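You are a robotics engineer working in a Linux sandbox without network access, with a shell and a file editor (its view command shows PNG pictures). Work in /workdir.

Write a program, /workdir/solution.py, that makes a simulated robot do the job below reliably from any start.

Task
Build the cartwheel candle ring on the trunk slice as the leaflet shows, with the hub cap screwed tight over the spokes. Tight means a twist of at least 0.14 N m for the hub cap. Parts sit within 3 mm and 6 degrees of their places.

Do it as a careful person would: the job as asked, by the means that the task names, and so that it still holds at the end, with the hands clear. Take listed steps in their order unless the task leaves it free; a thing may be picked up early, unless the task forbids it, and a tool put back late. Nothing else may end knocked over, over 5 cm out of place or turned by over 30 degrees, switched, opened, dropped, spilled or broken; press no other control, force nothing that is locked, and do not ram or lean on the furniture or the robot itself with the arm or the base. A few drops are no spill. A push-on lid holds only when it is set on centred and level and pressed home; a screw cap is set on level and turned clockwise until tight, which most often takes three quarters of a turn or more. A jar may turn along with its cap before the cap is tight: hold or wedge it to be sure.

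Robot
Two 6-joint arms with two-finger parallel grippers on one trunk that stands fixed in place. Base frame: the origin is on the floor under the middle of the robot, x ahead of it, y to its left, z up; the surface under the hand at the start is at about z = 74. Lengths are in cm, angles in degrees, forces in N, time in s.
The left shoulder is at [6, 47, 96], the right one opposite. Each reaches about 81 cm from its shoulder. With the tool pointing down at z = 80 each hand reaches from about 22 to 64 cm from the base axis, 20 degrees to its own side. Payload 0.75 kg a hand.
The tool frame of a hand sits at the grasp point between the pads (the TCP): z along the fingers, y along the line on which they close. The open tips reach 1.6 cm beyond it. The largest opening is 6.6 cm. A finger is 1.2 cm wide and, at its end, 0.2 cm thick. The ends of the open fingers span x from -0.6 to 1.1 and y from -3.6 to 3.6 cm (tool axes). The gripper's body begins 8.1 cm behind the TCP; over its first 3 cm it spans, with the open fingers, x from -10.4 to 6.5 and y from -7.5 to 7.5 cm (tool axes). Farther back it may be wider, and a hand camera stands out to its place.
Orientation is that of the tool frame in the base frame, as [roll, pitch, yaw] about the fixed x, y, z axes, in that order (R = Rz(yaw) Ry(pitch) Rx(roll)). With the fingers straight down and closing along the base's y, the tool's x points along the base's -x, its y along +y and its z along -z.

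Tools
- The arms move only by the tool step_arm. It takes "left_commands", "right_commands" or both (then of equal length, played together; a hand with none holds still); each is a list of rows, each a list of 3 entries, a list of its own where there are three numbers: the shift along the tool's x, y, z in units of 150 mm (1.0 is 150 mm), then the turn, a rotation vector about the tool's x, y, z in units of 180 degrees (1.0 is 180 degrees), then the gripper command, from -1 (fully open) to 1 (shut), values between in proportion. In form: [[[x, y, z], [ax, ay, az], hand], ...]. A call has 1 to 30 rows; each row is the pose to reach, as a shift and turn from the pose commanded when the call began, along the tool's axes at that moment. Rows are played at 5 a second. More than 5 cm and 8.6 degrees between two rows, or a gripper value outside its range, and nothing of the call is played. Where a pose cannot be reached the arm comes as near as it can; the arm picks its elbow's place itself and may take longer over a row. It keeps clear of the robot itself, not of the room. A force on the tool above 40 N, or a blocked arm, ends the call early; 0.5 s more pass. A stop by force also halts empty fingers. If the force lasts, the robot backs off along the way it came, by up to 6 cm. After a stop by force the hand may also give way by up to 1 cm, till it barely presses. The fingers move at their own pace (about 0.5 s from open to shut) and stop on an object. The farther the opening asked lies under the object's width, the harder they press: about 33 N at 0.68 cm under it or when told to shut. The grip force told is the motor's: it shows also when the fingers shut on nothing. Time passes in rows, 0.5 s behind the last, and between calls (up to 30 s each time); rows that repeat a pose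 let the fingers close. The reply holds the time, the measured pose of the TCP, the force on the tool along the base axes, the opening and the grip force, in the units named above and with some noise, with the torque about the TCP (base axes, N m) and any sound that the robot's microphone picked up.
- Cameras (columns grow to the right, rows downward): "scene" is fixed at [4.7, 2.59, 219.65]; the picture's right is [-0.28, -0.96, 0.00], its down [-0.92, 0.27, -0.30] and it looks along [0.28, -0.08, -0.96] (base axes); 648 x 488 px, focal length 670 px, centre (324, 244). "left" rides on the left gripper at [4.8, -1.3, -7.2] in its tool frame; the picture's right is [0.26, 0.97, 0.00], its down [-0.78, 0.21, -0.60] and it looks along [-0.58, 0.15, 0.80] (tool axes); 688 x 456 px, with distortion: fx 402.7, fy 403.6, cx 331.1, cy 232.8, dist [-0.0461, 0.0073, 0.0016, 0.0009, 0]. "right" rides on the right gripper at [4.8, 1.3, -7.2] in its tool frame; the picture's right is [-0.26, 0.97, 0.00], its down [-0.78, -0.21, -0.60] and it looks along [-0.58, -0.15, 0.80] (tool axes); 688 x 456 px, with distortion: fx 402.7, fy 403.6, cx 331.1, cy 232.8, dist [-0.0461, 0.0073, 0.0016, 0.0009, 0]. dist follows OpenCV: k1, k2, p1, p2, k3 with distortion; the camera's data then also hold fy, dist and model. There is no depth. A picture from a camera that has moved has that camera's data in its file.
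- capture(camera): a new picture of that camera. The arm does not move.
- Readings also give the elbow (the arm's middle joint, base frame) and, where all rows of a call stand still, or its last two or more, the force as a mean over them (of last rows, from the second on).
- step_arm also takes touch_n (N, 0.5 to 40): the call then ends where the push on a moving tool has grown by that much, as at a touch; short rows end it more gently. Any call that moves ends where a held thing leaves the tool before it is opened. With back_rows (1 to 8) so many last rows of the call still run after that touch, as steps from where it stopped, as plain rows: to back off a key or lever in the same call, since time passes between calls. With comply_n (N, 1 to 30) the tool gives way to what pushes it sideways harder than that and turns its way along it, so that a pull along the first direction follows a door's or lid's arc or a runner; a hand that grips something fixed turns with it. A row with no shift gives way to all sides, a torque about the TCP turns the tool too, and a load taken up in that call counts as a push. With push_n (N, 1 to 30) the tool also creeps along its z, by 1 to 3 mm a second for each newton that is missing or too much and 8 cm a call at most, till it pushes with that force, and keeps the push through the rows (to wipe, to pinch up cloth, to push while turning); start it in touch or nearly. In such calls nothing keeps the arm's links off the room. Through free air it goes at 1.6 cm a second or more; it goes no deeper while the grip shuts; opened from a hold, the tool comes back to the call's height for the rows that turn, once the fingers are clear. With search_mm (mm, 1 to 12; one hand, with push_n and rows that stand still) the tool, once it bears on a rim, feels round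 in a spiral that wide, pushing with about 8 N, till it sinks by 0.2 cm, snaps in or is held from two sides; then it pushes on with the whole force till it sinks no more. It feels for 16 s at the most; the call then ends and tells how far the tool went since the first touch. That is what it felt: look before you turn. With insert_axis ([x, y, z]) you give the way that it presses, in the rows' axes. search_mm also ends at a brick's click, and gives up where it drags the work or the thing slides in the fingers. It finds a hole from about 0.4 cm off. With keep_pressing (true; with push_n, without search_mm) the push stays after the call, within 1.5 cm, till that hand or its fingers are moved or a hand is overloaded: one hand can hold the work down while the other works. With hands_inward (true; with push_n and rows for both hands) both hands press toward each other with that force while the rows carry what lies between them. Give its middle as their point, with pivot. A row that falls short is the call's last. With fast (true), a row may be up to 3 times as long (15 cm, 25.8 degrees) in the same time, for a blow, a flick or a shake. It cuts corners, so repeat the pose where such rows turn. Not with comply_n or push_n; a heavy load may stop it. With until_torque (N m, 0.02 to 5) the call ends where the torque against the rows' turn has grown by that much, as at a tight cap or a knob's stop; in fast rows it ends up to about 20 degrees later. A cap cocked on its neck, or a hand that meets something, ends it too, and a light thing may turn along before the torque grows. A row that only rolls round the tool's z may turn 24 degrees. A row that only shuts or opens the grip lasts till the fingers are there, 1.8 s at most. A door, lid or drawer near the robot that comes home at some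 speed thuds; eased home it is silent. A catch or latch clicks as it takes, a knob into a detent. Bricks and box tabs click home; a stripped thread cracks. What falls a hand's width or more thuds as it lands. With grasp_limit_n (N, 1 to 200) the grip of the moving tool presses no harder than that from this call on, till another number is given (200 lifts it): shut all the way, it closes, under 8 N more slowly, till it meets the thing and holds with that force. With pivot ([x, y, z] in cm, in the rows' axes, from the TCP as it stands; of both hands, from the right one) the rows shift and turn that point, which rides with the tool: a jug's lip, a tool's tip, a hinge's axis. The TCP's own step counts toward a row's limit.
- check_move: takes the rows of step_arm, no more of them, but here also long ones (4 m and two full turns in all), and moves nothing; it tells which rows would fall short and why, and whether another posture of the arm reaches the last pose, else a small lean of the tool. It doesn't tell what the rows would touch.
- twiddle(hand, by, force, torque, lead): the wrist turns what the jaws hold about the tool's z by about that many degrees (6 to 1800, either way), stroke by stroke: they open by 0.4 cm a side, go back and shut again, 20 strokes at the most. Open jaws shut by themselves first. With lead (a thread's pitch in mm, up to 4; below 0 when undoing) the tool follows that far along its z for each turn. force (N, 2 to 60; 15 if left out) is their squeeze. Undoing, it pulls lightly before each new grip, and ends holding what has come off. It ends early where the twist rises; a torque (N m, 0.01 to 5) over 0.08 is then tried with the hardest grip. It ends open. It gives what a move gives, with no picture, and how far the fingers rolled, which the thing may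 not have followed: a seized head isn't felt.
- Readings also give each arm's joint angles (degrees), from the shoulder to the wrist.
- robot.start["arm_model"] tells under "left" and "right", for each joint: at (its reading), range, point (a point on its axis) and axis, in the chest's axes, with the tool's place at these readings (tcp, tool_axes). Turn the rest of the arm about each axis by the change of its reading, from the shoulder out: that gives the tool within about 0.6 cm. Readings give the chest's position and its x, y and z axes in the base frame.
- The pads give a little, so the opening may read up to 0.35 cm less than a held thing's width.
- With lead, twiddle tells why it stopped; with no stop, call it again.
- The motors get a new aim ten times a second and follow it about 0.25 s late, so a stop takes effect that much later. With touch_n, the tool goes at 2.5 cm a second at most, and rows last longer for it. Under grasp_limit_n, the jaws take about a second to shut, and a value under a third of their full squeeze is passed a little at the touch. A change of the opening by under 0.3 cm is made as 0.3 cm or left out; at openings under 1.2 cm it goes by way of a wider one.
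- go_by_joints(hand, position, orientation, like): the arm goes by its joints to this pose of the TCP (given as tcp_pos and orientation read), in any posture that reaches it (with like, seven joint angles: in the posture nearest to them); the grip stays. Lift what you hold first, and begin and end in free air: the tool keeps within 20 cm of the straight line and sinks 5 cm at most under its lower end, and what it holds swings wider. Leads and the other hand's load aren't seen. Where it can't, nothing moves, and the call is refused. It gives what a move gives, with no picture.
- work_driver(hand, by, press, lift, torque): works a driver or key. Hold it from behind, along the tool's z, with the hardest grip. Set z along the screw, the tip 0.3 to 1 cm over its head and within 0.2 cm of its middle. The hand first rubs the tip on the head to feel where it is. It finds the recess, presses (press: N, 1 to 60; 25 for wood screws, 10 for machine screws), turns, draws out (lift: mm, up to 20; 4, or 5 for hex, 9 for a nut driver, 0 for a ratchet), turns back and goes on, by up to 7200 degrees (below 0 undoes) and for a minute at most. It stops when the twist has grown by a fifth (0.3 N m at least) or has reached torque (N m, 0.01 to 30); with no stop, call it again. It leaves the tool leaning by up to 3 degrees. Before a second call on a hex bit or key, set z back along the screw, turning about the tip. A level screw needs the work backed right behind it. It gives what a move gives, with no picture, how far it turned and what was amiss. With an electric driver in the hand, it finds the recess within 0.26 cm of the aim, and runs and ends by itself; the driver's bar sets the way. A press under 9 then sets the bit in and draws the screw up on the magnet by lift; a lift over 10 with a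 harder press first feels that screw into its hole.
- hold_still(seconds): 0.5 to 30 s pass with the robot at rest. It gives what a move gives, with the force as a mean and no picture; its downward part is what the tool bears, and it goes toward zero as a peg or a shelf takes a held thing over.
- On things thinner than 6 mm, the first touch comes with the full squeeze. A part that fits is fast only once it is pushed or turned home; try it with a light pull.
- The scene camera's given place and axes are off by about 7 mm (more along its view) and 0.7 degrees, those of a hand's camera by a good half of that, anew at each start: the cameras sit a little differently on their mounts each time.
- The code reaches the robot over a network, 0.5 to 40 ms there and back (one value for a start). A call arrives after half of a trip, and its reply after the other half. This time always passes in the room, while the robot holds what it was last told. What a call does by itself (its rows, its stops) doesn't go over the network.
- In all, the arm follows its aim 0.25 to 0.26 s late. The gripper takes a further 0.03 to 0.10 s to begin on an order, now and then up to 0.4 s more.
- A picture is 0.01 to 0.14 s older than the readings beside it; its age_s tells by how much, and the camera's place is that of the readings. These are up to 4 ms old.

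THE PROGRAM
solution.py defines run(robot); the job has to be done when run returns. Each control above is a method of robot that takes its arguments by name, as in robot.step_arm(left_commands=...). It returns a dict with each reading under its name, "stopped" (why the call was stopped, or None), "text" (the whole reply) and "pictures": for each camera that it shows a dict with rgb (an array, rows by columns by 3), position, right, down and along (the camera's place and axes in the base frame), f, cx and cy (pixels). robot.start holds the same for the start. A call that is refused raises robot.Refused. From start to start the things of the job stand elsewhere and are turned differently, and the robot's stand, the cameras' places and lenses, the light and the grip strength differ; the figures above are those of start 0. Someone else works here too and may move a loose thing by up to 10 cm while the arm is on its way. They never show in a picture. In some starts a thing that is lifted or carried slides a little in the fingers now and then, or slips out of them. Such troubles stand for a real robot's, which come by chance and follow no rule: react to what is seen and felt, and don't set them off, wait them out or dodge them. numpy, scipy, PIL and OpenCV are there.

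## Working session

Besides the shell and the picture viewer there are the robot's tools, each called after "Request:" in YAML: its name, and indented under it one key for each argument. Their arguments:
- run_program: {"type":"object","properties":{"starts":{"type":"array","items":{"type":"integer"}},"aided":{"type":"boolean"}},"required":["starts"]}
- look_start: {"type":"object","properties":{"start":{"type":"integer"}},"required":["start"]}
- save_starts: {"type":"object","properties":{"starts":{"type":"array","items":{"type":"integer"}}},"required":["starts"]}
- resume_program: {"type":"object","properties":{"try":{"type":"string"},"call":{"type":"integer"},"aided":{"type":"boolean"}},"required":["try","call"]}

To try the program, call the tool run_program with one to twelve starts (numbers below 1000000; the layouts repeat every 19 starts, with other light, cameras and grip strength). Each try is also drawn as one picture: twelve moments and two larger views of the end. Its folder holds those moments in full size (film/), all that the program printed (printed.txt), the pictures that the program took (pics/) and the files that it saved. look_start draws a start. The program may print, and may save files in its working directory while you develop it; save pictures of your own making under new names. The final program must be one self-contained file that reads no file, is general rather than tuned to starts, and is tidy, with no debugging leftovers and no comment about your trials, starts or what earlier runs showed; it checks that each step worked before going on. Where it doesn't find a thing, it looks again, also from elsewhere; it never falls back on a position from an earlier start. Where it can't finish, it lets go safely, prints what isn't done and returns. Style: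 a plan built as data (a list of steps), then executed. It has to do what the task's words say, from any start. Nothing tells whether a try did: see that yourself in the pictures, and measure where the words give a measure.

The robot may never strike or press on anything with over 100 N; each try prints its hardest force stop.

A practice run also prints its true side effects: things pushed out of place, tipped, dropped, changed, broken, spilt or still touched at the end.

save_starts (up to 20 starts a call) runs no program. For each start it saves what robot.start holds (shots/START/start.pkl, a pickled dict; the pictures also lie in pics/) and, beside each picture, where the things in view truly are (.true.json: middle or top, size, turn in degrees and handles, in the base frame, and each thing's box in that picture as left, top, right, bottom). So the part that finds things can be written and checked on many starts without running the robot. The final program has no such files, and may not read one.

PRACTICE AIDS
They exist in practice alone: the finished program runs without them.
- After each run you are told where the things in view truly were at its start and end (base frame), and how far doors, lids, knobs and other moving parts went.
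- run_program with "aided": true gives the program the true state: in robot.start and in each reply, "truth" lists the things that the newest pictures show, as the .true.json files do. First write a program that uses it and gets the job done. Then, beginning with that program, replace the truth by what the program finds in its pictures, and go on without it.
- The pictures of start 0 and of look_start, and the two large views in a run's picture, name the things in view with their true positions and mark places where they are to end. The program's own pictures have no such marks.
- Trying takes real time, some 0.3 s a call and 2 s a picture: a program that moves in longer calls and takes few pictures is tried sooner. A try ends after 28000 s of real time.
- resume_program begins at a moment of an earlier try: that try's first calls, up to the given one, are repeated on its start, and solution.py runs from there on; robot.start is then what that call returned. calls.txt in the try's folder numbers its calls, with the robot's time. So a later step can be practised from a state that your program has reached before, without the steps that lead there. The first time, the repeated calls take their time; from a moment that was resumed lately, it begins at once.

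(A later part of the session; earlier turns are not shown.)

```bash
cd /workdir && cat src/e_bench.py
```

```text
# ---------------------------------------------------------------------------- the bench

PLATFORM_FRONT, PLATFORM_TOP = 19.0, 84.0
LEAST_FIT = {RIM: 0.4, SPOKE: 0.4, CAP: 0.22, CANDLE: 0.35}
LEAST_CLOSE_FIT, LEAST_WHEEL_FIT = 0.2, 0.23
BETWEEN_FINGERS = np.array([0, -0.15, 1])
# Ways in which a held part may have moved: (trust, slide along the pads, tip between them, sideways, twirl).
SLIPS = ((1.0, 0.002, 0.02, 0.002, 0.02), (0.9, 0.02, 6, 0.002, 0.02), (0.85, 0.08, 0.8, 0.06, 0.6),
         (0.72, 0.35, 5, 0.05, 1.5), (0.66, 0.7, 14, 0.05, 5))

# A held part: its pose in the tool's frame, and the camera's clearest line of sight past it.
Load = namedtuple('Load', 'shape pose sight')


class Thing:
    """A loose part: its shape, its pose, and how well the best picture showed it."""

    def __init__(self, shape, pose, quality=0.0):
        self.shape, self.pose, self.quality = shape, pose, quality

    def outline(self):
        return move(self.pose, self.shape.outline())

    def gap(self, points):
        return distance_from([(self.shape, self.pose)], points, 9).min()


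class Bench:
    """What is known of the table and the things on it, and the ways to look and move there."""

    def __init__(self, robot):
        self.robot = robot
        self.arms = {side: Arm(robot, side) for side in ('left', 'right')}
        self.calibration = Calibration()
        self.active = self.leaflet = None
        self.loose, self.seated = [], {}
        self.green = np.zeros(BENCH.shape[:2], bool)
        self.extent = np.array([[40.0, -55.0], [60.0, 40.0]])  # Corners of what is known to be table.

    @property
    def table(self):
        return self.wheel[2, 3] - SLICE.thickness

    @property
    def wheel(self):
        return self.calibration.wheel()

    def hand(self, arm):
        return self.calibration.hand(arm, arm.joints)

    def things(self):
        return self.loose + [self.leaflet] * bool(self.leaflet)

    def obstacles(self):
        pieces = [(shape, self.wheel @ pose) for shape, pose in Wheel(self.seated.values()).pieces]
        return pieces + [(thing.shape, thing.pose) for thing in self.things()]

    # Moving

    def room(self, poses, balls, obstacles, floor=0.0):
        """The least gap between balls that ride with the tool, at some poses, and anything else."""
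        points = np.array([move(pose, balls[:, :3]) for pose in poses])
        x, y, z = np.moveaxis(points, -1, 0)
        gaps = [distance_from(obstacles, points, 8), z - self.table - floor, y - self.extent[0, 1],
                np.maximum(x - PLATFORM_FRONT, z - PLATFORM_TOP)]
        return (np.minimum.reduce(gaps) - balls[:, 3]).min()

    def balls(self, arm):
        balls = Fingers(max(arm.width, arm.opening)).balls()
        if arm.load:
            points = move(arm.load.pose, arm.load.shape.outline())
            balls = np.vstack([balls, np.c_[points, np.full(len(points), 0.3)]])
        return balls

    def use(self, arm):
        """Makes an arm the working one, with the other out of its way."""
        if self.active not in (None, arm):
            self.park(self.active)
        self.active = arm

    def park(self, arm):
        self.travel(arm, arm.inverse(self.parking(arm)))

    @staticmethod
    def parking(arm):
        return frame(downward(0), (37, 42 * arm.outward, 105))

    def drive(self, arm, route, **options):
        if not arm.go(route, **options):
            raise Failure(f'the {arm.side} arm was stopped: {arm.stop}')

    def ways(self, arm, goal):
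        """Routes to joint angles: ever higher ones, then such that turn the wrist out in the open."""
        solve, ends = self.calibration.solver(arm), (self.hand(arm), self.calibration.hand(arm, goal))
        clearing = solve(frame(downward(0), (42, 28 * arm.outward, self.table + 24)))
        for detour, rise in itertools.product((False, True), (0, 2, 4, 6, 8, 10, 12, 15, 18, 22, 27)):
            height = min(end[2, 3] for end in ends) + rise
            first, last = [solve(shift(z=max(height - end[2, 3], 0)) @ end) for end in ends]
            yield [first] + [np.r_[clearing[:5], end[5]] for end in (first, last) if detour] + [last]

    def travel(self, arm, goal):
        """Goes to joint angles on the first route that stays clear of everything, and above the candles."""
        balls, obstacles = self.balls(arm), self.obstacles()
        for way in self.ways(arm, goal):
            poses = [self.calibration.hand(arm, joints) for start, end in zip(way, way[1:])
                     for joints in np.linspace(start, end, 3 + int(abs(end - start).max() / 3))]
            least = min(1.2, self.room([poses[0], poses[-1]], balls, []) - 0.3)
            if self.room(poses, balls, obstacles, floor=CANDLE.height + 0.5 - least) > least > -1:
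                break
        else:
            raise Failure(f'no free way for the {arm.side} arm')
        route = [arm.joints, *way, goal]
        self.drive(arm, [joints for joints, before in zip(route[1:-1], route)
                         if min(abs(joints - before).max(), abs(joints - goal).max()) > 0.5] + [goal])
        if abs(arm.joints - goal).max() > 3:
            arm.jump(arm.aim_for(goal, goal))

    def slide(self, arm, goal, pace=1.0, **options):
        """Moves the tool to a pose along a straight line."""
        solve, start = self.calibration.solver(arm), self.hand(arm)
        step = untwist(inv(start) @ goal)
        parts = np.linspace(0, 1, 2 + int(norm(step[:3]) / 2))[1:]
        self.drive(arm, [solve(start @ twist(part * step)) for part in parts], pace=pace, **options)

    def push_on(self, arm, step, pace):
        """Carries a move on by a step, from the aim and not from the readings: the joints keep their lag."""
        solve, start = self.calibration.solver(arm), self.hand(arm)
        aim = arm.aim + solve(shift(*step) @ start) - solve(start)
        if not arm.play(arm.rows_between(arm.aim, aim, pace) + [aim]):
            raise Failure(f'the {arm.side} arm was stopped: {arm.stop}')

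    def viewpoint(self, arm, target, distance, yaw=None, tilt=10.0, above=11.0):
        """Joint angles at which the camera has a point in clear view, in about the attitude asked."""
        solve, balls, obstacles = self.calibration.solver(arm), self.balls(arm), self.obstacles()
        yaw = bearing(target - arm.shoulder) if yaw is None else yaw
        changes = lattice(np.arange(-180, 180, 15), np.arange(-70, 40, 7), [1, 1.25, 1.55, 1.9])
        costs = abs(changes[:, 0]) / 25 + abs(changes[:, 1]) / 12 + (changes[:, 2] - 1) * 6
        for turn, tip, farther in changes[np.argsort(costs)]:
            axes = downward(yaw + turn, tilt + tip)
            sight = move(inv(arm.fingers), (arm.load.sight if arm.load else BETWEEN_FINGERS) * distance * farther)
            pose = frame(axes, target - axes @ sight)
            if pose[2, 3] > self.table + above and arm.slack(solve(pose)) > 3 \
                    and self.room([pose], balls, obstacles, floor=CANDLE.height - 1) > 2:
                return solve(pose)
        raise Failure(f'the {arm.side} arm finds no place to look from')

    def look(self, arm, slips=SLIPS):
        """Takes a picture; a held part is measured in it and then masked out."""
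        view = arm.snap()
        if arm.load:
            self.measure_load(arm, view, slips)
            view.hide(arm.load.shape, arm.fingers @ arm.load.pose)
            arm.load = arm.load._replace(sight=view.clearest())
        return view

    def look_at(self, arm, target, distance, **attitude):
        self.use(arm)
        self.travel(arm, self.viewpoint(arm, np.array(target, float), distance, **attitude))
        return self.look(arm)

    # The slice

    def measure_wheel(self, arm, view):
        """Calibrates on the wheel, if enough of its edges are in view; tells whether it was there."""
        expected, scope = self.calibration.predict(arm, view.joints)
        wheel = Wheel(self.seated.values())
        if len(view.visible_edges(wheel, expected)) < 45:
            return all(view.share(colour, points) < 0.35 * view.share('seen', points) + 0.01
                       for colour, radii in (('table', (10, 12, 14)), ('cream', (16.5, 18)))
                       for points in [move(expected, at_heights(np.vstack([circle(r, 90) for r in radii]), 0))])
        fit = view.fit(wheel, expected, 2 * scope + spread(0.1, 0.05, 0.1, 0.4))
        if fit.score < 0.33:
            fit = max(fit, view.fit(wheel, expected, 2 * scope + spread(1.2, 0.1, 0.2, 4)), key=lambda fit: fit.score)
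        if fit.score > LEAST_WHEEL_FIT:
            self.calibration.update(arm, view.joints, fit)
        return fit.score > LEAST_WHEEL_FIT

    def find_wheel(self, arm):
        """Searches for the slice, wherever it lies and however it is turned."""
        known = self.wheel[:2, 3] if self.wheel[0, 3] else (46, 0)
        for x, y in (known, (44, 14), (44, -14), (60, 0), (50, 30), (50, -30)):
            view = self.look_at(arm, (x, y, self.table), 42, tilt=5, above=24)
            camera = self.calibration.camera(arm, view.joints)
            self.note_leaflet(view, camera)
            for _, place in view.search(SLICE, camera, self.wheel[2, 3], 0.5)[:1]:
                if self.lock_wheel(arm, self.look_at(arm, place[:3, 3], 34, tilt=5, above=18)):
                    return
        raise Failure('the trunk slice is not to be seen')

    def lock_wheel(self, arm, view):
        camera = self.calibration.camera(arm, view.joints)
        for _, place in view.search(SLICE, camera, self.wheel[2, 3], 0.5)[:1]:
            turns = bearing(self.wheel[:, 0]) + np.arange(-60, 60, 8)
            fit = max((view.fit(Wheel(self.seated.values()), inv(camera) @ place @ frame(rz(turn)),
                                spread(0.8, 1.2, 2.5, 4)) for turn in turns), key=lambda fit: fit.support)
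            if fit.score > 0.4:
                self.calibration.unsettle(5, 10, camera @ fit.pose)
                self.calibration.predict(arm, view.joints)
                self.calibration.update(arm, view.joints, fit)
                return True
        return False

    def check_wheel(self, arm):
        """Measures the wheel from above, and searches for it if it has moved."""
        view = self.look_at(arm, self.wheel[:3, 3], 24, tilt=5, above=14)
        if not self.measure_wheel(arm, view):
            self.find_wheel(arm)
        return view

    def calibrate(self, arm):
        """Looks at the slice in several attitudes, and measures the fingers against it."""
        fingers = []
        for turn, tilt, distance in ((0, 0, 32), (55, 10, 26), (25, -20, 24), (-20, 20, 26), (-55, -5, 22), (0, -10, 17)):
            self.use(arm)
            target = self.wheel[:3, 3]
            yaw = bearing(target - arm.shoulder) + turn
            self.travel(arm, self.viewpoint(arm, target, distance, yaw, tilt, above=13))
            view = arm.snap(0)
            fingers.append(view.fit(Fingers(arm.width), inv(arm.mount), spread(0.4, 0.45, 0.35, 0.35)))
            arm.fingers = max(fingers, key=lambda fit: fit.support).pose
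            view.mask([move(arm.fingers, hull) for hull in Fingers(arm.width).hulls()], 6)
            if not self.measure_wheel(arm, view):
                self.find_wheel(arm)

    # Loose parts

    def survey(self, arm, spots, turn=0):
        for x, y in spots:
            target = np.array([x, y, self.table])
            view = self.look_at(arm, target, 36, yaw=bearing(target - arm.shoulder) + turn, tilt=12, above=20)
            self.map_table(view.bench('table', self.calibration.camera(arm, view.joints), self.table) > 0.5)
            self.take_stock(arm, view)

    def map_table(self, green):
        self.green |= ndimage.binary_opening(green, iterations=3)
        patches = ndimage.label(ndimage.binary_dilation(self.green, iterations=2))[0] * self.green
        top = patches == np.bincount(patches[self.green], minlength=1).argmax()
        xs, ys = BENCH[top.sum(1) > 40, 0, 0], BENCH[0, top.sum(0) > 25, 1]
        if self.green.any() and len(xs) and len(ys):
            self.extent = np.array([np.minimum([40, -55], [xs[0], ys[0]]), np.maximum([60, 40], [xs[-1], ys[-1]])])

    def note_leaflet(self, view, camera):
        """Keeps the sighting of the leaflet that shows the most of its sides."""
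        for score, place in view.search(LEAFLET, camera, self.table, 0.72)[:1]:
            fit = view.fit(LEAFLET, inv(camera) @ place, np.diag(np.r_[0.7, 2.5, 0.1, np.radians([0.2, 0.2, 2])] ** 2))
            quality = score + fit.information[1, 1] / (fit.information[1, 1] + 1000) * (fit.score > 0.4)
            if not self.leaflet or quality > self.leaflet.quality:
                self.leaflet = Thing(LEAFLET, levelled(camera @ fit.pose), quality)

    def take_stock(self, arm, view):
        """Forgets the things whose places a view shows bare, and notes those that it shows."""
        camera = self.calibration.camera(arm, view.joints)
        self.loose = [thing for thing in self.loose
                      if view.share('table', move(inv(camera) @ thing.pose, thing.shape.core)) < 0.45]
        self.note_leaflet(view, camera)
        for shape, least in LEAST_FIT.items():
            for score, place in view.search(shape, camera, self.table, 0.8):
                fit = view.fit(shape, inv(camera) @ place, spread(0.35, 0.2, 0.3, 2.5))
                if fit.score > least:
                    seen = view.share('seen', move(fit.pose, shape.outline()))
                    quality = score * fit.score * seen ** 2 / (20 + norm(fit.pose[:3, 3]))
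                    self.note(Thing(shape, levelled(camera @ fit.pose), quality))

    def note(self, thing):
        """Adds a thing, unless it overlaps the slice or one that was seen better."""
        outline = thing.outline()
        rivals = [other for other in self.loose
                  if min(other.gap(outline), thing.gap(other.outline())) < -0.02
                  or norm(other.pose[:2, 3] - thing.pose[:2, 3]) < 1]
        on_slice = norm(outline[:, :2] - self.wheel[:2, 3], axis=1).min() < SLICE.radius - 1.5
        if not on_slice and all(other.quality < thing.quality for other in rivals):
            self.loose = [other for other in self.loose if other not in rivals] + [thing]

    def measure_thing(self, arm, view, thing):
        """Refines a thing's pose from close by; fails if it no longer lies where it was seen."""
        camera = self.calibration.camera(arm, view.joints)
        fit = view.fit(thing.shape, inv(camera) @ thing.pose, spread(0.3, 0.15, 0.3, 2))
        if fit.score < LEAST_CLOSE_FIT or view.share('table', move(fit.pose, thing.shape.core)) > 0.2:
            self.loose.remove(thing)
            raise Failure(f'the {thing.shape.name} has been moved')
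        thing.pose = levelled(camera @ fit.pose)

    def measure_load(self, arm, view, slips):
        """Measures how the held part sits in the fingers, trusting a small slip more than a large one."""
        shape, pose, _ = arm.load
        pivot, fits = adjoint(inv(pose) @ shift(*PINCH)), []
        for trust, slide, tip, sideways, twirl in slips:
            scope = np.diag(np.r_[slide, sideways, slide, np.radians([twirl, tip, twirl])] ** 2)
            fit = view.fit(shape, arm.fingers @ pose, pivot @ scope @ pivot.T)
            fits.append(fit._replace(support=trust * fit.support))
        fit = max(fits, key=lambda fit: fit.support)
        if fit.score < LEAST_CLOSE_FIT:
            raise Failure(f'the {shape.name} is not to be made out in the fingers')
        arm.load = arm.load._replace(pose=inv(arm.fingers) @ fit.pose)
```

```bash
cd /workdir && cat src/f_planning.py src/z_run.py
```

```text
# ---------------------------------------------------------------------------- grasps

# pose: the tool's, in the part's frame, as the fingers come; held: the same once they have shut.
Grasp = namedtuple('Grasp', 'cost opening pose held')
# width and force: of the grip. entry: how far over its seat the part first meets something.
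# play: how far off it may be and still go in. reach: from the shoulder, for an easy seat.
Part = namedtuple('Part', 'shape side width force entry play reach turns seats grasps')
Transfer = namedtuple('Transfer', 'cost thing turn grasp')


def grasps(opening, tips, tilts, offsets=(0,), yaws=(0,), skews=(0,), pinch=PINCH):
    """Grasps with the fingertips at the height tips, the most upright ones first."""
    found = []
    for tilt, offset, yaw, skew in lattice(tilts, offsets, yaws, skews):
        height = tips + 0.35 * np.cos(np.radians(tilt)) + 0.5 * abs(np.sin(np.radians(tilt)))
        pose, held = [frame(downward(yaw + turn, tilt), (offset, 0, height)) @ shift(*-pinch) for turn in (skew, 0)]
        cost = (tilt / 22) ** 2 + 1.2 * abs(offset - offsets[0]) + (3 + abs(skew) / 10 if skew else 0)
        found += [Grasp(cost + 4 * less, opening + abs(skew) / 25 - less, pose, held) for less in (0, 0.8)]
    return sorted(found, key=lambda grasp: grasp.cost)


TILTS = range(-48, 41, 8)
ALL_ROUND = range(0, 360, 15)
CUPS = [frame(rz(90 + 120 * k)) @ shift(CUP_CIRCLE) for k in range(3)]
RIMS = Part(RIM, 'left', 2.97, 200, 1.75, 0.12, 70, (0,), CUPS, grasps(4.8, 2.6, TILTS, yaws=ALL_ROUND))
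SPOKES = Part(SPOKE, 'right', 1.2, 200, 1.22, 0.05, 57.5, (0, 180),
              [frame(rz(60 * k)) @ shift(6.79, 0, SLOT_FLOOR) for k in range(6)],
              grasps(3.0, 0.2, TILTS, offsets=(-1.7, -0.9), skews=(0, -25, 25, -48, 48)))
HUB_CAP = Part(CAP, 'right', 3.2, 200, 1.25, 0.06, 58, ALL_ROUND, [shift(z=WHEEL_HEIGHT)],
               grasps(5.2, 0.75, TILTS, pinch=PINCH * [0, 1, 1]))
CANDLES = Part(CANDLE, 'right', 2.2, 25, 1.8, 0.08, 71, ALL_ROUND, [cup @ shift(z=WHEEL_HEIGHT) for cup in CUPS],
               grasps(4.6, 2.4, range(-56, 9, 8)))
PARTS = {part.shape: part for part in (RIMS, SPOKES, HUB_CAP, CANDLES)}
STUD_GRASPS = grasps(2.6, WHEEL_HEIGHT + 0.15, range(-56, 17, 8), yaws=ALL_ROUND)


class Planner(Bench):
    """Chooses parts, grasps and places that an arm can reach and where its gripper has room."""

    def open_seats(self, part):
        return [k for k in range(len(part.seats)) if (part.shape, k) not in self.seated]

    def seat_poses(self, part):
        return {k: self.wheel @ part.seats[k] for k in self.open_seats(part)}

    def best_hold(self, arm, part, places, tool, opening, upright=False):
        """The cheapest (cost, key, turn) for having the tool at a part in one of some places."""
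        solve, holds = self.calibration.solver(arm), []
        for (key, place), turn in itertools.product(places.items(), part.turns):
            pose = place @ frame(rz(turn)) @ tool
            joints = solve(pose)
            slack = min(arm.slack(joints), arm.slack(solve(shift(z=part.entry + 2) @ pose)))
            if slack > 2 and not (upright and lean_of(pose) < 176):
                holds.append((max(8 - slack, 0) ** 2 / 12 + abs(joints[5]) / 150 + abs(joints[3]) / 60
                              + norm(place[:2, 3] - self.wheel[:2, 3]) / 25, key, turn, pose))
        balls, obstacles = Fingers(opening).balls(), self.obstacles()
        for cost, key, turn, pose in sorted(holds, key=lambda hold: hold[0]):
            others = [piece for piece in obstacles if piece[1] is not places[key]]
            if self.room([pose, pose @ shift(z=-2), pose @ shift(z=-5)], balls, others) > 0.02:
                return cost, key, turn
        return None

    def best_seat(self, arm, part, tool):
        return self.best_hold(arm, part, self.seat_poses(part), tool, part.width + 1, upright=part is HUB_CAP)

    def best_transfer(self, arm, part, things, destination):
        """The best way to take one of some things so that destination(tool) finds a hold for it."""
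        best = None
        for grasp in part.grasps:
            if best and grasp.cost + 1 > best.cost:
                break
            end = destination(grasp.held)
            start = end and self.best_hold(arm, part, {thing: thing.pose for thing in things}, grasp.pose, grasp.opening)
            if start and (not best or grasp.cost + start[0] + end[0] < best.cost):
                best = Transfer(grasp.cost + start[0] + end[0], start[1], start[2], grasp)
        return best

    def free_spots(self, part, apart=None, lane=()):
        """Poses on the bare table, handy for a part's arm and off the slice's lane; the best first."""
        shoulder, outline, spots = self.arms[part.side].shoulder[:2], part.shape.outline()[::3], []
        others = [(thing.shape, thing.pose) for thing in self.things() if thing is not apart]
        others += [(SLICE, shift(*place, self.table + 9)) for place in (self.wheel[:2, 3], *lane)]
        low, high = self.extent + [[3, 9], [-3, -3]]
        for place in lattice(np.arange(low[0], high[0], 3.5), np.arange(low[1], high[1], 3.5)):
            reach = norm(place - shoulder)
            for turn in part.shape.turns[::9] if 32 < reach < 60 else ():
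                pose = frame(rz(bearing(place - shoulder) + turn), (*place, self.table))
                points = move(pose, outline)
                gap = distance_from(others, points, 9).min()
                if gap > 2 and (low < points[:, :2]).all() and (points[:, :2] < high).all():
                    spots.append((abs(reach - 46) / 4 - gap, pose))
        return [pose for _, pose in sorted(spots, key=lambda spot: spot[0])]

    def stud_hold(self, arm, goal):
        """The tool's pose on the slice with which an arm can pull it by its stud to a place."""
        solve, obstacles = self.calibration.solver(arm), self.obstacles()
        way, holds = shift(*goal - self.wheel[:2, 3]), []
        for grasp in STUD_GRASPS:
            ends = [solve(offset @ self.wheel @ grasp.pose) for offset in (np.eye(4), shift(z=2), way)]
            slack = min(map(arm.slack, ends))
            if slack > 0.5:
                holds.append((grasp.cost + max(8 - slack, 0) ** 2 / 12 + abs(ends[0][5]) / 40, grasp))
        for _, grasp in sorted(holds, key=lambda hold: hold[0]):
            if self.room([self.wheel @ grasp.pose], Fingers(grasp.opening).balls(), obstacles) > 0.02:
                return grasp
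        return None

    def lane(self, goal):
        return np.linspace(self.wheel[:2, 3], goal, 6)

    def in_the_way(self, goal):
        """The things that the slice would touch on its way to a place, or come too near to grasp."""
        lane = self.lane(goal)
        gaps = [norm(thing.outline()[:, None, :2] - lane, axis=2).min(0) - SLICE.radius for thing in self.loose]
        return [thing for thing, gap in zip(self.loose, gaps) if gap.min() < min(gap[0] - 0.2, 2.8)]

    def hindrances(self, part, things):
        """The loose things without one of which some arm could grasp one of the things."""
        places, loose, found = {thing: thing.pose for thing in things}, self.loose, []
        for other in loose:
            if other not in things and min(other.gap(thing.outline()) for thing in things) < 9:
                self.loose = [thing for thing in loose if thing is not other]
                if any(self.best_hold(arm, part, places, grasp.pose, grasp.opening)
                       for arm in self.arms.values() for grasp in part.grasps):
                    found.append(other)
        self.loose = loose
        return found

    def beyond_reach(self, part, step=(0, 0)):
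        """How much too far from its arm a part's farthest seat would be if the slice made a step."""
        seats = list(self.seat_poses(part).values()) if part in (RIMS, CANDLES) else [self.wheel]
        return max(norm(seat[:2, 3] + step - self.arms[part.side].shoulder[:2]) for seat in seats) - part.reach

    def best_pull(self, part):
        """The arm, and the place to which it should pull the slice for a part's seats to be in reach."""
        here, shoulder = self.wheel[:2, 3], self.arms[part.side].shoulder[:2]
        nearest = min(here[0], max(self.extent[0, 0] + 12, PLATFORM_FRONT + SLICE.radius + 1))
        pulls = []
        for step in lattice(np.arange(-20, 0.1), np.arange(-20, 20.1)):
            gain = norm(here - shoulder) - norm(here + step - shoulder)
            if here[0] + step[0] >= nearest and gain > 1.5:
                cost = (3 * max(self.beyond_reach(part, step) + 1.5, 0) + 2 * norm(step) - gain
                        + 4 * len(self.in_the_way(here + step)))
                pulls.append((cost, here + step))
        for side in sorted(self.arms, key=lambda side: side != part.side):
            if self.stud_hold(self.arms[side], here):
                for _, goal in sorted(pulls, key=lambda pull: pull[0]):
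                    if norm(goal - self.arms[side].shoulder[:2]) < norm(here - self.arms[side].shoulder[:2]) \
                            and self.stud_hold(self.arms[side], goal):
                        return self.arms[side], goal
        raise Failure(f'the slice cannot be brought within reach for a {part.shape.name}')


# ---------------------------------------------------------------------------- the plan

Step = namedtuple('Step', 'title action arguments')


def fitting(part):
    return [Step(f'fit {part.shape.name} {k + 1} of {len(part.seats)}', Builder.fit, (part,))
            for k in range(len(part.seats))]


PLAN = [Step('find the trunk slice', Builder.prepare, ()),
        Step('find the parts', Builder.find_parts, ()),
        *fitting(RIMS),
        *fitting(SPOKES),
        *fitting(HUB_CAP),
        Step('tighten the hub cap', Builder.tighten, ()),
        *fitting(CANDLES),
        Step('check the wheel', Builder.finish, ())]


def execute(builder, plan):
    for index, step in enumerate(plan):
        try:
            step.action(builder, *step.arguments)
        except Failure as failure:
            print(f'stopped: {failure}; not done:', ', '.join(step.title for step in plan[index:]))
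            return
    print('the candle ring is built')


def run(robot):
    execute(Builder(robot), PLAN)
```

```bash
cd /workdir && cat src/g_handling.py
```

```text
# ---------------------------------------------------------------------------- handling

SURVEYS = {'left': [(28, 12), (28, 36), (46, 42), (46, 24), (64, 40), (66, 20)],
           'right': [(28, -8), (27, -30), (30, -54), (46, -56), (44, -38), (46, -20), (64, -18), (66, -36), (64, -54)]}
# Sideways offsets, in units of a part's play, for one try at a seat after another.
DITHER = np.array([[0, 0], [0, 0], [0, 1], [0, -1], [1.5, 0], [-1.5, 0], [1, 2], [-1, -2], [-1, 2], [1, -2]])
# The hub cap: its thread's length, the grip and half the wrist's stroke for running it down, and two twists in N m.
THREAD, KNOB_GRIP, STROKE, SNUG, TIGHT = 0.45, 22, 160, 0.12, 0.2


class Builder(Planner):
    """Takes parts up, sets them down and fits them, and pulls the slice to where it is needed."""

    def pick(self, arm, part, transfer):
        _, thing, turn, grasp = transfer
        self.use(arm)
        arm.opening = grasp.opening
        yaw, _ = attitude_of(thing.pose @ frame(rz(turn)) @ grasp.pose)
        self.take_stock(arm, self.look_at(arm, thing.pose[:3, 3], 25, yaw=yaw, tilt=5))
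        thing = self.identify(thing)
        over = thing.pose @ frame(rz(turn)) @ grasp.pose
        rise = thing.pose[2, 3] + thing.shape.height + 1.2 - move(over, PINCH)[2]
        self.travel(arm, self.calibration.solver(arm)(over @ shift(z=rise / over[2, 2] - 0.5)))
        self.measure_thing(arm, arm.snap(), thing)
        place = thing.pose @ frame(rz(turn))
        self.slide(arm, place @ grasp.pose)
        self.settle(arm, place @ grasp.pose, 0.12)
        self.loose.remove(thing)
        gap = untwist(inv(place @ grasp.pose) @ self.hand(arm)) * [1, 0, 1, 0, 1, 0]
        arm.grip(0.0, grasp_limit_n=part.force)
        if not self.holds(arm, part):
            raise Failure(f'the {part.shape.name} is not in the fingers')
        arm.load = Load(part.shape, inv(grasp.held @ twist(gap)), BETWEEN_FINGERS)
        self.slide(arm, shift(z=2.5) @ self.hand(arm))
        self.look(arm, SLIPS[2:])

    def identify(self, thing):
        """The present record of a thing, turned like the earlier one; fails if it lies elsewhere."""
        turns = PARTS[thing.shape].turns
        for other in self.loose:
            if other.shape is thing.shape and norm(other.pose[:2, 3] - thing.pose[:2, 3]) < 1.5:
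                change = bearing(other.pose[:, 0]) - bearing(thing.pose[:, 0])
                rest = 0 if turns is ALL_ROUND else wrap(change, 360 / len(turns))
                if abs(rest) < 6:
                    other.pose = other.pose @ frame(rz(rest - change))
                    return other
        raise Failure(f'the {thing.shape.name} lies elsewhere now')

    @staticmethod
    def holds(arm, part):
        return -0.6 < arm.width - part.width < 0.45

    def settle(self, arm, goal, tolerance, tries=3):
        """Repeats a move till the readings agree with it."""
        for _ in range(tries):
            gap = untwist(inv(goal) @ self.hand(arm))
            if norm(gap[:3]) < tolerance and norm(gap[3:]) < tolerance / 8:
                return
            self.slide(arm, goal)

    def release(self, arm, width):
        """Eases the arm, opens the fingers and draws them off along their own length."""
        self.drive(arm, [arm.joints])
        arm.load = None
        arm.grip(width + 1)
        self.slide(arm, shift(z=1) @ self.hand(arm) @ shift(z=-4.5), pace=1.5)

    def set_down(self, arm, part, spots):
        """Stands the held part on the first of some spots that proves to be free and in reach."""
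        for spot in spots:
            hold = self.best_hold(arm, part, {0: spot}, inv(arm.load.pose), part.width + 1)
            thing = Thing(part.shape, spot @ frame(rz(hold[2])) if hold else spot)
            if not hold or any(other.gap(thing.outline()) < 1.5 for other in self.loose):
                continue
            self.travel(arm, self.calibration.solver(arm)(shift(z=CANDLE.height + 2) @ thing.pose @ inv(arm.load.pose)))
            self.look(arm)
            for height in (0.8, -0.3):
                self.slide(arm, shift(z=height) @ thing.pose @ inv(arm.load.pose), pace=height + 0.8)
            self.loose.append(thing)
            self.release(arm, part.width)
            return self.take_stock(arm, self.look_at(arm, spot[:3, 3], 26))
        raise Failure(f'there is no spot for the {part.shape.name}')

    def move_to(self, part, things, spots):
        """Moves one of some things to one of some spots, with whichever arm can; tells whether one could."""
        for side in sorted(self.arms, key=lambda side: side != part.side):
            arm = self.arms[side]
            transfer = self.best_transfer(arm, part, things, lambda tool: self.best_hold(
                arm, part, dict(enumerate(spots[:200 // len(part.turns)])), tool, part.width + 1))
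            if transfer:
                self.pick(arm, part, transfer)
                self.set_down(arm, part, spots)
                return True
        return False

    def take_for_seat(self, part, things, dearest=np.inf):
        """Picks up one of some things in such a way that it can go into a seat; tells whether it could."""
        arm = self.arms[part.side]
        transfer = self.best_transfer(arm, part, things, lambda tool: self.best_seat(arm, part, tool))
        if transfer and transfer.cost < dearest:
            self.pick(arm, part, transfer)
            return True
        return False

    def move_aside(self, things, lane=()):
        return any(self.move_to(PARTS[thing.shape], [thing], self.free_spots(PARTS[thing.shape], thing, lane))
                   for thing in sorted(things, key=lambda thing: -thing.shape.height))

    def pull_slice(self, part):
        """Pulls the slice nearer to a part's arm, or first uses up or moves what lies in the way."""
        arm, goal = self.best_pull(part)
        blockers, lane = self.in_the_way(goal), self.lane(goal)
        if blockers:
            if self.take_for_seat(part, [thing for thing in blockers if thing.shape is part.shape], dearest=6) \
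                    or self.move_aside(blockers, lane) \
                    or self.move_aside(self.hindrances(PARTS[blockers[0].shape], blockers[:1]), lane):
                return
            raise Failure(f'a {blockers[0].shape.name} cannot be moved out of the way')
        grasp = self.stud_hold(arm, goal)
        self.use(arm)
        arm.opening = grasp.opening
        self.travel(arm, self.calibration.solver(arm)(self.wheel @ grasp.pose @ shift(z=-5)))
        before = self.wheel[:2, 3]
        if not self.measure_wheel(arm, arm.snap()) or norm(self.wheel[:2, 3] - before) > 1:
            self.check_wheel(arm)
            raise Failure('the slice has been moved')
        self.slide(arm, self.wheel @ grasp.pose)
        self.settle(arm, self.wheel @ grasp.pose, 0.1)
        arm.grip(0.0, grasp_limit_n=200)
        start, target = self.hand(arm), shift(*goal - self.wheel[:2, 3]) @ self.wheel @ grasp.pose
        try:
            self.slide(arm, target)
            short = (target - self.hand(arm))[:2, 3]
            if norm(short) > 0.7:
                self.slide(arm, shift(*short) @ target)
        finally:
            self.calibration.unsettle(0.6, 4, shift(*(self.hand(arm) - start)[:2, 3]) @ self.wheel)
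        self.release(arm, 1.4)
        self.check_wheel(arm)

    def misfit(self, arm, seat):
        """How far each foot of the held part lies off its place in a seat, in the seat's frame."""
        feet = arm.load.shape.feet
        return move(inv(self.wheel @ seat) @ self.hand(arm) @ arm.load.pose, feet) - feet

    def inspect(self, arm, part):
        if not self.holds(arm, part):
            raise Failure(f'the {part.shape.name} has slipped out')
        if not self.measure_wheel(arm, self.look(arm)):
            self.slide(arm, shift(z=3) @ self.hand(arm))
            self.check_wheel(arm)
            raise Failure('the slice has been moved')

    def insert(self, arm, part, seat):
        """Lowers the held part into a seat; where it lands on the edge, it is lifted and aimed anew."""
        def tool(x=0.0, y=0.0, z=0.0):
            return self.wheel @ seat @ shift(x, y, z) @ inv(arm.load.pose)

        def height():
            return self.misfit(arm, seat)[:, 2].max()

        self.travel(arm, self.calibration.solver(arm)(tool(z=part.entry + 1.8)))
        self.inspect(arm, part)
        for offset in DITHER * part.play:
            self.slide(arm, tool(*offset, part.entry + 1.1))
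            self.inspect(arm, part)
            for leeway in (1.5, 2, 3):
                self.slide(arm, tool(*offset, part.entry + 0.4), pace=0.2)
                miss = self.misfit(arm, seat)[:, :2] - offset
                if abs(miss).max() < leeway * part.play or leeway == 3:
                    break
                self.slide(arm, tool(*offset, part.entry + 1.2))
            self.push_on(arm, (self.wheel @ seat)[:3, :3] @ [*-miss.mean(0) / 2, part.entry - 0.55 - height()], 0.2)
            if height() < part.entry - 0.1:
                self.look(arm)
            if height() < part.entry - 0.2:
                self.push_on(arm, (0, 0, -0.25 - height()), 0.4)
                if height() < 0.25 or part is HUB_CAP:
                    return
        raise Failure(f'the {part.shape.name} does not go into its seat')

    def take_knob(self, arm, height, force):
        """Grips the cap's knob with the wrist turned far back and the axis of its roll on the stud."""
        def over(height, roll):
            spindle = self.wheel @ frame(downward(0), (0, 0, WHEEL_HEIGHT + height))
            return np.r_[self.calibration.solver(arm)(spindle @ inv(self.calibration.spindle(arm)))[:5], roll]

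        if norm((self.hand(arm) - self.wheel)[:3, 3]) > 7:
            self.travel(arm, over(6, -STROKE))
        else:
            self.drive(arm, [arm.joints])
            arm.grip(5.2)
            self.drive(arm, [over(3.9, arm.joints[5])])
            arm.roll(-STROKE, 22)
        view, before = arm.snap(), self.wheel
        view.hide(CAP, inv(self.calibration.camera(arm, view.joints)) @ self.wheel @ self.seated[CAP, 0][1])
        if not self.measure_wheel(arm, view) or norm((self.wheel - before)[:2, 3]) > 1:
            self.recover()
            self.check_wheel(arm)
            raise Failure('the slice has been moved')
        self.drive(arm, [over(height, -STROKE)], pace=0.4)
        arm.grip(0.0, grasp_limit_n=force)
        if not self.holds(arm, HUB_CAP):
            raise Failure('the knob of the hub cap is not in the fingers')

    def is_seated(self, arm, shape, seat):
        """Whether a look from one side or another shows a part in a seat."""
        arm.opening = OPEN
        others = [piece for piece in Wheel(self.seated.values()).pieces if piece[1] is not seat]
        for turn in (0, -60, 60):
            target = move(self.wheel @ seat, np.array([0, 0, shape.height / 2]))
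            view = self.look_at(arm, target, 19, yaw=attitude_of(self.hand(arm))[0] + turn, tilt=5)
            if not self.measure_wheel(arm, view):
                self.check_wheel(arm)
                continue
            wheel = inv(self.calibration.camera(arm, view.joints)) @ self.wheel
            fit = view.fit(shape, wheel @ seat, spread(0.1, 0.2, 1.5, 1), [(kind, wheel @ pose) for kind, pose in others])
            gap = untwist(inv(wheel @ seat) @ fit.pose)
            if fit.score > LEAST_CLOSE_FIT and norm(gap[:3]) < 0.22 and np.degrees(norm(gap[3:5])) < 4:
                return True
        return False

    def make_handy(self, part, things):
        """Moves a thing to where it can be taken with a grasp that suits a seat; tells whether it could."""
        arm = self.arms[part.side]
        grasp = next((grasp for grasp in part.grasps if self.best_seat(arm, part, grasp.held)), None)
        if not grasp:
            return False
        spots = (spot for spot in self.free_spots(part, things[0] if len(things) == 1 else None)
                 if self.best_hold(arm, part, {0: spot}, grasp.held, grasp.opening))
        return self.move_to(part, things, list(itertools.islice(spots, 100)))

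    def fetch(self, arm, part):
        """Takes up a part so that it can go into a seat, or else does one thing to that end."""
        things = [thing for thing in self.loose if thing.shape is part.shape]
        if not things:
            self.survey(arm, SURVEYS[arm.side], turn=40)
        elif self.beyond_reach(part) > 0:
            if not (part is RIMS and len(things) > 1 and self.take_for_seat(part, things, dearest=6)):
                self.pull_slice(part)
        elif not (self.take_for_seat(part, things) or self.make_handy(part, things)
                  or self.move_aside(self.hindrances(part, things))):
            self.pull_slice(part)

    def advance(self, part):
        """Does the next thing toward having one more part of a kind in its seat."""
        arm = next((arm for arm in self.arms.values() if arm.load), self.arms[part.side])
        if not arm.load:
            return self.fetch(arm, part)
        hold = arm.load.shape is part.shape and self.best_seat(arm, part, inv(arm.load.pose))
        if not hold:
            return self.set_down(arm, PARTS[arm.load.shape], self.free_spots(PARTS[arm.load.shape]))
        _, index, turn = hold
        seat = part.seats[index] @ frame(rz(turn))
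        self.insert(arm, part, seat)
        self.release(arm, part.width)
        seat = seat @ shift(z=THREAD * (part is HUB_CAP))
        self.seated[part.shape, index] = part.shape, seat
        self.is_seated(arm, part.shape, seat)

    def recover(self):
        """Brings the working hand up clear after a failure, with its part if it still holds it."""
        arm = self.active
        if arm.load and not self.holds(arm, PARTS[arm.load.shape]):
            arm.load = None
        if not arm.load:
            arm.grip(max(arm.width + 1, 3))
        if self.hand(arm)[2, 3] < self.table + 14:
            self.slide(arm, shift(z=3) @ self.hand(arm) @ shift(z=-2))

    # The steps of the plan

    def prepare(self):
        for side in ('right', 'left'):
            self.arms[side].jump(self.arms[side].inverse(self.parking(self.arms[side])))
        self.find_wheel(self.arms['left'])
        for side in ('left', 'right'):
            self.calibrate(self.arms[side])

    def find_parts(self):
        for side in ('right', 'left'):
            self.survey(self.arms[side], SURVEYS[side])

    def fit(self, part):
        count = len(self.seated)
        for _ in range(16):
            try:
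                self.advance(part)
            except Failure as failure:
                print(f'trying again: {failure}')
                self.recover()
            if len(self.seated) > count:
                return
        raise Failure(f'a {part.shape.name} could not be fitted')

    def tighten(self):
        """Turns the cap down stroke by stroke, till it is snug and then resists a slow turn as well."""
        arm, snug = self.arms[HUB_CAP.side], False
        self.use(arm)
        for _ in range(20):
            try:
                self.take_knob(arm, *((2.6, 200) if snug else (2.95, KNOB_GRIP)))
                if not snug:
                    snug = not arm.roll(STROKE, 12, until_torque=SNUG)
                elif arm.roll(40 - STROKE, 1.5, until_torque=TIGHT):
                    snug = False
                elif self.holds(arm, HUB_CAP):
                    self.release(arm, HUB_CAP.width)
                    self.seated[CAP, 0] = CAP, HUB_CAP.seats[0]
                    if self.is_seated(arm, CAP, HUB_CAP.seats[0]):
                        return
            except Failure as failure:
                print(f'trying again: {failure}')
                self.recover()
        raise Failure('the hub cap does not get tight on its seat')

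    def finish(self):
        self.check_wheel(self.active)
        self.park(self.active)
```

```bash
cd /workdir && cat build.py ed.py hooks.py devrun.py tr.py calls.py ov.py
```

```text
import glob,sys
code=''.join(open(f).read() for f in sorted(glob.glob('/workdir/src/[a-z]_*.py'))).rstrip()+'\n'
open('/workdir/prog.py','w').write(code)
if len(sys.argv)>1 and sys.argv[1]=='final': open('/workdir/solution.py','w').write(code)
elif len(sys.argv)>1:
    open('/workdir/solution.py','w').write("import sys\nsys.path.insert(0,'/workdir')\nimport devrun\ndef run(robot):\n    devrun.run(robot,%r)\n"%(sys.argv[1:],))
def sub(p,a,b):
    p='/workdir/src/'+p+'.py' if '.' not in p else p
    s=open(p).read(); assert s.count(a)==1,(p,s.count(a),a[:60]); open(p,'w').write(s.replace(a,b))
def between(p,a,b,new):
    p='/workdir/src/'+p+'.py' if '.' not in p else p
    s=open(p).read(); assert s.count(a)==1,(p,s.count(a),a[:60]); i=s.index(a); j=s.index(b,i+1) if b else len(s); open(p,'w').write(s[:i]+new+s[j:])
import prog, devrun, pickle, numpy as np
from prog import *
def wrap_method(cls,name,after=None,before=None):
    f=getattr(cls,name)
    def g(self,*a,**k):
        if before: before(self,*a,**k)
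        r=f(self,*a,**k)
        if after: after(self,r,*a,**k)
        return r
    setattr(cls,name,g)
def tw(t): return '(%.2f %.2f %.2f|%.1f %.1f %.1f)'%(*t[:3],*np.degrees(t[3:]))
def install(R):
    S=dict(views=[],fits=[],checks={},trace=[],gaps=[])
    def log(*a): S['trace'].append('[%d] '%R.n+' '.join(map(str,a)))
    def stock(b,arm,view,*a,**k): S['views'].append(dict(n=R.n,side=arm.side,joints=view.joints,camera=b.calibration.camera(arm,view.joints),fingers=arm.fingers,width=arm.width,table=b.table,wheel=b.wheel))
    wrap_method(Bench,'take_stock',before=stock)
    def fit(v,r,shape,guess,scope,others=()): S['fits'].append((R.n,devrun.dumps((shape,guess,scope,list(others),tuple(r)))))
    S['masks']={}
    wrap_method(View,'fit',after=fit,before=lambda v,*a:S['masks'].__setitem__(R.n,cv2.imencode('.png',v.open)[1]))
    wrap_method(Bench,'calibrate',after=lambda b,r,arm:log('cal',arm.side,b.calibration.state[b.calibration.BLOCKS[arm.side]:][:6],'wheel',b.calibration.state[48:]))
    wrap_method(Bench,'find_wheel',before=lambda b,arm:log('find wheel'))
    wrap_method(Bench,'survey',after=lambda b,r,*a,**k:log('survey',''.join(sorted(t.shape.name[0] for t in b.loose)),b.extent.ravel().round(0)))
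    wrap_method(Arm,'jump',before=lambda a,q:R.n>2 and log('JUMP',a.side,a.joints,q))
    def pick(b,arm,part,t): g=t.grasp; log('pick',part.shape.name,arm.side,t.thing.pose[:2,3].round(0),'tilt %.0f cost %.1f open %.1f'%(np.degrees(np.arctan2(g.held[2,0],-g.held[2,2])),t.cost,g.opening),'' if np.allclose(g.pose,g.held) else 'skew')
    wrap_method(Builder,'pick',before=pick)
    def ml0(b,arm,view,slips): b._old=arm.load.pose; S['k']=len(S['fits'])
    def ml(b,r,arm,view,slips):
        fs=[devrun.loads(f[1])[4] for f in S['fits'][S['k']:]]; k=[np.allclose(inv(arm.fingers)@x[0],arm.load.pose) for x in fs].index(True); d=untwist(shift(*-PINCH)@arm.load.pose@inv(b._old)@shift(*PINCH))
        if norm(d[:3])>.04 or norm(d[3:])>.012: log('  load',k+5-len(fs),'w %.2f'%arm.width,tw(d),'score %.2f/%.0f'%fs[k][2:])
    wrap_method(Bench,'measure_load',before=ml0,after=ml)
    def mw0(b,arm,view): b._oldw=inv(b.hand(arm))@b.wheel; S['k']=len(S['fits'])
    def mw(b,r,arm,view):
        if S['k']==len(S['fits']): return log('  wheel by colour',r)
        f=devrun.loads(S['fits'][-1][1])[4]; d=untwist(inv(b._oldw)@inv(b.hand(arm))@b.wheel)
        if b.loose and (not r or norm(d[:3])>.15 or f[2]<.3): log('  wheel',r,tw(d),'score %.2f/%.0f'%f[2:])
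    wrap_method(Bench,'measure_wheel',before=mw0,after=mw)
    def gap(b,r,arm,seat):
        if not S['gaps'] or abs(S['gaps'][-1][2].ravel()[:3]-r.ravel()[:3]).max()>1e-6: log('    gap',' | '.join('%.2f %.2f %.2f'%tuple(x) for x in r),'F %.0f'%arm.reply[arm.side+'_contact_force'][2])
        S['gaps'].append((R.n,arm.load.shape.name,r))
    wrap_method(Builder,'misfit',after=gap)
    wrap_method(Builder,'set_down',after=lambda b,r,arm,part,spots:log('set down'))
    wrap_method(Builder,'insert',before=lambda b,arm,part,seat:log(' insert at %.0f'%norm((b.wheel@seat)[:2,3]-arm.shoulder[:2])))
    def seated(b,r,arm,shape,seat):
        f=devrun.loads(S['fits'][-1][1]); log(' seated',r,tw(untwist(inv(f[1])@f[4][0])),'score %.2f/%.0f'%f[4][2:])
    wrap_method(Builder,'is_seated',after=seated)
    wrap_method(Planner,'best_pull',after=lambda b,r,part:log('pull',r[0].side,b.wheel[:2,3],'->',r[1],'blockers',len(b.in_the_way(r[1]))))
    wrap_method(Bench,'check_wheel',after=lambda b,r,*a:log('wheel at',b.calibration.state[48:]))
    def check(b,part): b.__dict__.pop('_old',0); S['checks'][R.n]=devrun.dumps(b); log('checkpoint',part.shape.name,len(b.seated),'t %.0f'%R.t)
    wrap_method(Builder,'advance',before=lambda b,part:not any(a.load for a in b.arms.values()) and check(b,part))
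    wrap_method(Builder,'recover',before=lambda b:log('RECOVER',repr(sys.exc_info()[1])))
    wrap_method(Arm,'roll',after=lambda a,r,end,pace,**o:o and log('  roll',pace,r,'q6 %.0f w %.2f'%(a.joints[5],a.width)))
    def settle(b,r,arm,goal,*a): log('    settled',tw(untwist(inv(goal)@b.hand(arm))))
    wrap_method(Builder,'settle',after=settle)
    return S
import sys
def resume(R,folder,n,args):
    b=devrun.loads(pickle.load(open('/workdir/runs/'+folder+'/log.pkl','rb'))['checks'][n],R)
    for a in b.arms.values(): a.__dict__.setdefault('load',None); a.__dict__.setdefault('friction',np.array([[-0.12, -0.15, -0.05, -0.15, -0.3, -0.25], [0.1, 0.8, 0.8, 0.15, 0.3, 0.15]]))
    plan=PLAN[2+len(b.seated)+(len(b.seated)>9):]
    execute(b,plan[:int(args[0])] if args else plan)
"""Dev harness: records replies, traces, checkpoints. Not part of the final program."""
import pickle, time, traceback, copyreg, io, sys, os, json
import numpy as np, cv2
import prog
np.set_printoptions(suppress=True,precision=2,linewidth=170)
SHAPES={k:v for k,v in vars(prog).items() if isinstance(v,prog.Shape)}
class Rec:
    def __init__(s,robot,n0=0): s._r=robot; s.start=robot.start; s.Refused=robot.Refused; s.log=[]; s.n=n0; s.t=0
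    def __getattr__(s,name):
        f=getattr(s._r,name)
        def call(**kw):
            s.n+=1
            try: r=f(**kw)
            except s.Refused as e: s.log.append((s.n,name,kw,str(e))); raise
            s.log.append((s.n,name,kw,strip(r))); s.t=r.get('t',s.t)
            if r.get('stopped'): print('   [%d] STOP'%s.n,r['stopped'])
            if 'sound' in r.get('text','').lower(): print('   [%d]'%s.n,[l for l in r['text'].split('\n') if 'sound' in l.lower()])
            return r
        return call
def strip(r): return {**r,'pictures':{k:{a:b for a,b in p.items() if a!='rgb'} for k,p in r.get('pictures',{}).items()}}
class P(pickle.Pickler):
    def persistent_id(s,o):
        if isinstance(o,(Rec,Replay)): return 'robot'
        for k,v in SHAPES.items():
            if o is v: return k
def dumps(o):
    b=io.BytesIO(); P(b).dump(o); return b.getvalue()
def loads(b,robot=None):
    u=pickle.Unpickler(io.BytesIO(b)); u.persistent_load=lambda k:robot if k=='robot' else SHAPES[k]; return u.load()
_maps={}
def picfile(folder,n):
    if folder not in _maps:
        import glob
        caps=[e[0] for e in pickle.load(open(folder+'/log.pkl','rb'))['log'] if e[1]=='capture']
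        fs=sorted(glob.glob(folder+'/pics/*.png'),key=lambda f:int(os.path.basename(f).split('_')[0])); _maps[folder]=dict(zip(caps[::-1],fs[::-1]))
    return _maps[folder][n]
def picture(folder,n,cam,meta): return {**meta,'rgb':cv2.imread(picfile(folder,n))[:,:,::-1].copy()}
class Replay:
    class Refused(Exception): pass
    def __init__(s,folder,n0=None):
        d=pickle.load(open(folder+'/log.pkl','rb')); s.folder=folder; s.start=d['start']; s.log=[e for e in d['log'] if n0 is None or e[0]>n0]; s.k=0; s.n=0; s.t=0
    def __getattr__(s,name):
        def call(**kw):
            if s.k>=len(s.log): raise SystemExit('log ends')
            n,nm,k0,r=s.log[s.k]; s.k+=1; s.n=n
            if nm!=name: raise SystemExit('diverged at %d: %s/%s'%(n,nm,name))
            if isinstance(r,str): raise s.Refused(r)
            s.t=r.get('t',s.t)
            return {**r,'pictures':{c:picture(s.folder,n,c,m) for c,m in r['pictures'].items()}}
        return call
def run(robot,args):
    import hooks
    n0=int(args[2]) if args[0]=='resume' else 0
    R=Rec(robot,n0); S=hooks.install(R); t0=time.time(); c0=time.process_time()
    try:
        if args[0]=='resume': hooks.resume(R,args[1],n0,args[3:])
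        else: prog.run(R)
    except Exception: traceback.print_exc(file=sys.stdout)
    finally:
        pickle.dump(dict(start=strip(robot.start),log=R.log,**S),open('log.pkl','wb'))
        print('calls %d pics %d simt %.0f real %.0f cpu %.0f'%(R.n,sum(e[1]=='capture' for e in R.log),R.t,time.time()-t0,time.process_time()-c0))
import pickle,sys,glob,re
for f in sorted(glob.glob('/workdir/runs/'+sys.argv[1]+'*')):
    d=pickle.load(open(f+'/log.pkl','rb')); a,b=(map(int,sys.argv[3:5]) if len(sys.argv)>4 else (0,1e9)); print('==',f.split('/')[-1])
    for l in d['trace']:
        if a<=int(l[1:l.index(']')])<=b and re.search(sys.argv[2] if len(sys.argv)>2 else '',l): print(l)
"""calls.py RUN a b [side]: joint readings per call"""
import pickle,sys,glob,numpy as np
f=glob.glob('/workdir/runs/'+sys.argv[1]+'*')[0]; d=pickle.load(open(f+'/log.pkl','rb')); a,b=map(int,sys.argv[2:4])
for n,name,kw,r in d['log']:
    if a<=n<=b and name!='capture':
        if isinstance(r,str): print(n,name,'REFUSED',r); continue
        s=kw.get('hand') or ('left' if 'left_commands' in kw else 'right'); rows=kw.get(s+'_commands',[])
        extra=[l for l in r['text'].split('\n') if not l.startswith(('t:','left','right','chest'))]
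        print(n,name[:4],s[0],len(rows),'t%.0f'%r['t'],r[s+'_tcp_pos'],np.delete(r[s+'_joint angles'],2).tolist(),'w',r[s+'_gripper_width'],'g',r[s+'_grip_force'],'F',np.round(r[s+'_contact_force']).astype(int).tolist(),' '.join(extra)[:150])
"""ov.py RUN n1 n2 ...: overlays of the fits made on the pictures of those calls"""
from views import *
f=glob.glob('runs/'+sys.argv[1]+'*')[0]; d=pickle.load(open(f+'/log.pkl','rb')); L={e[0]:e for e in d['log']}; ims=[]
for n in map(int,sys.argv[2:]):
    side=L[n][2]['camera']; v=View(devrun.picture(f,n,side,L[n][3]['pictures'][side]),None); v.open=cv2.imdecode(d['masks'][n],0) if n in d.get('masks',{}) else v.open; im=show(v); best={}
    for k,b in d['fits']:
        if k==n:
            sh,g,sc,ot,r=devrun.loads(b); key=(type(sh).__name__,tuple(g[:3,3].round(0)))
            if key not in best or r[3]>best[key][3][3]: best[key]=(sh,g,ot,r)
    y=16
    for sh,g,ot,r in best.values():
        col=(255,0,255) if r[2]>.3 else (0,255,255); m=v.open
        if len(best)>1 and not isinstance(sh,Wheel): v.open=np.ones_like(m); col=(255,255,0)
        for p in v.project(move(r[0],v.visible_edges(sh,r[0],ot)[:,:3])): cv2.circle(im,tuple(map(int,p.round())),1,col,-1)
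        cv2.putText(im,'%d %s %.2f/%.0f'%(n,type(sh).__name__,r[2],r[3]),(4,y),0,.5,(255,255,255),1); y+=16; v.open=m
    ims.append(im)
cv2.imwrite('tmp/a.png',tile(ims,min(len(ims),2 if len(ims)<5 else 3),1 if len(ims)<5 else .8))
```

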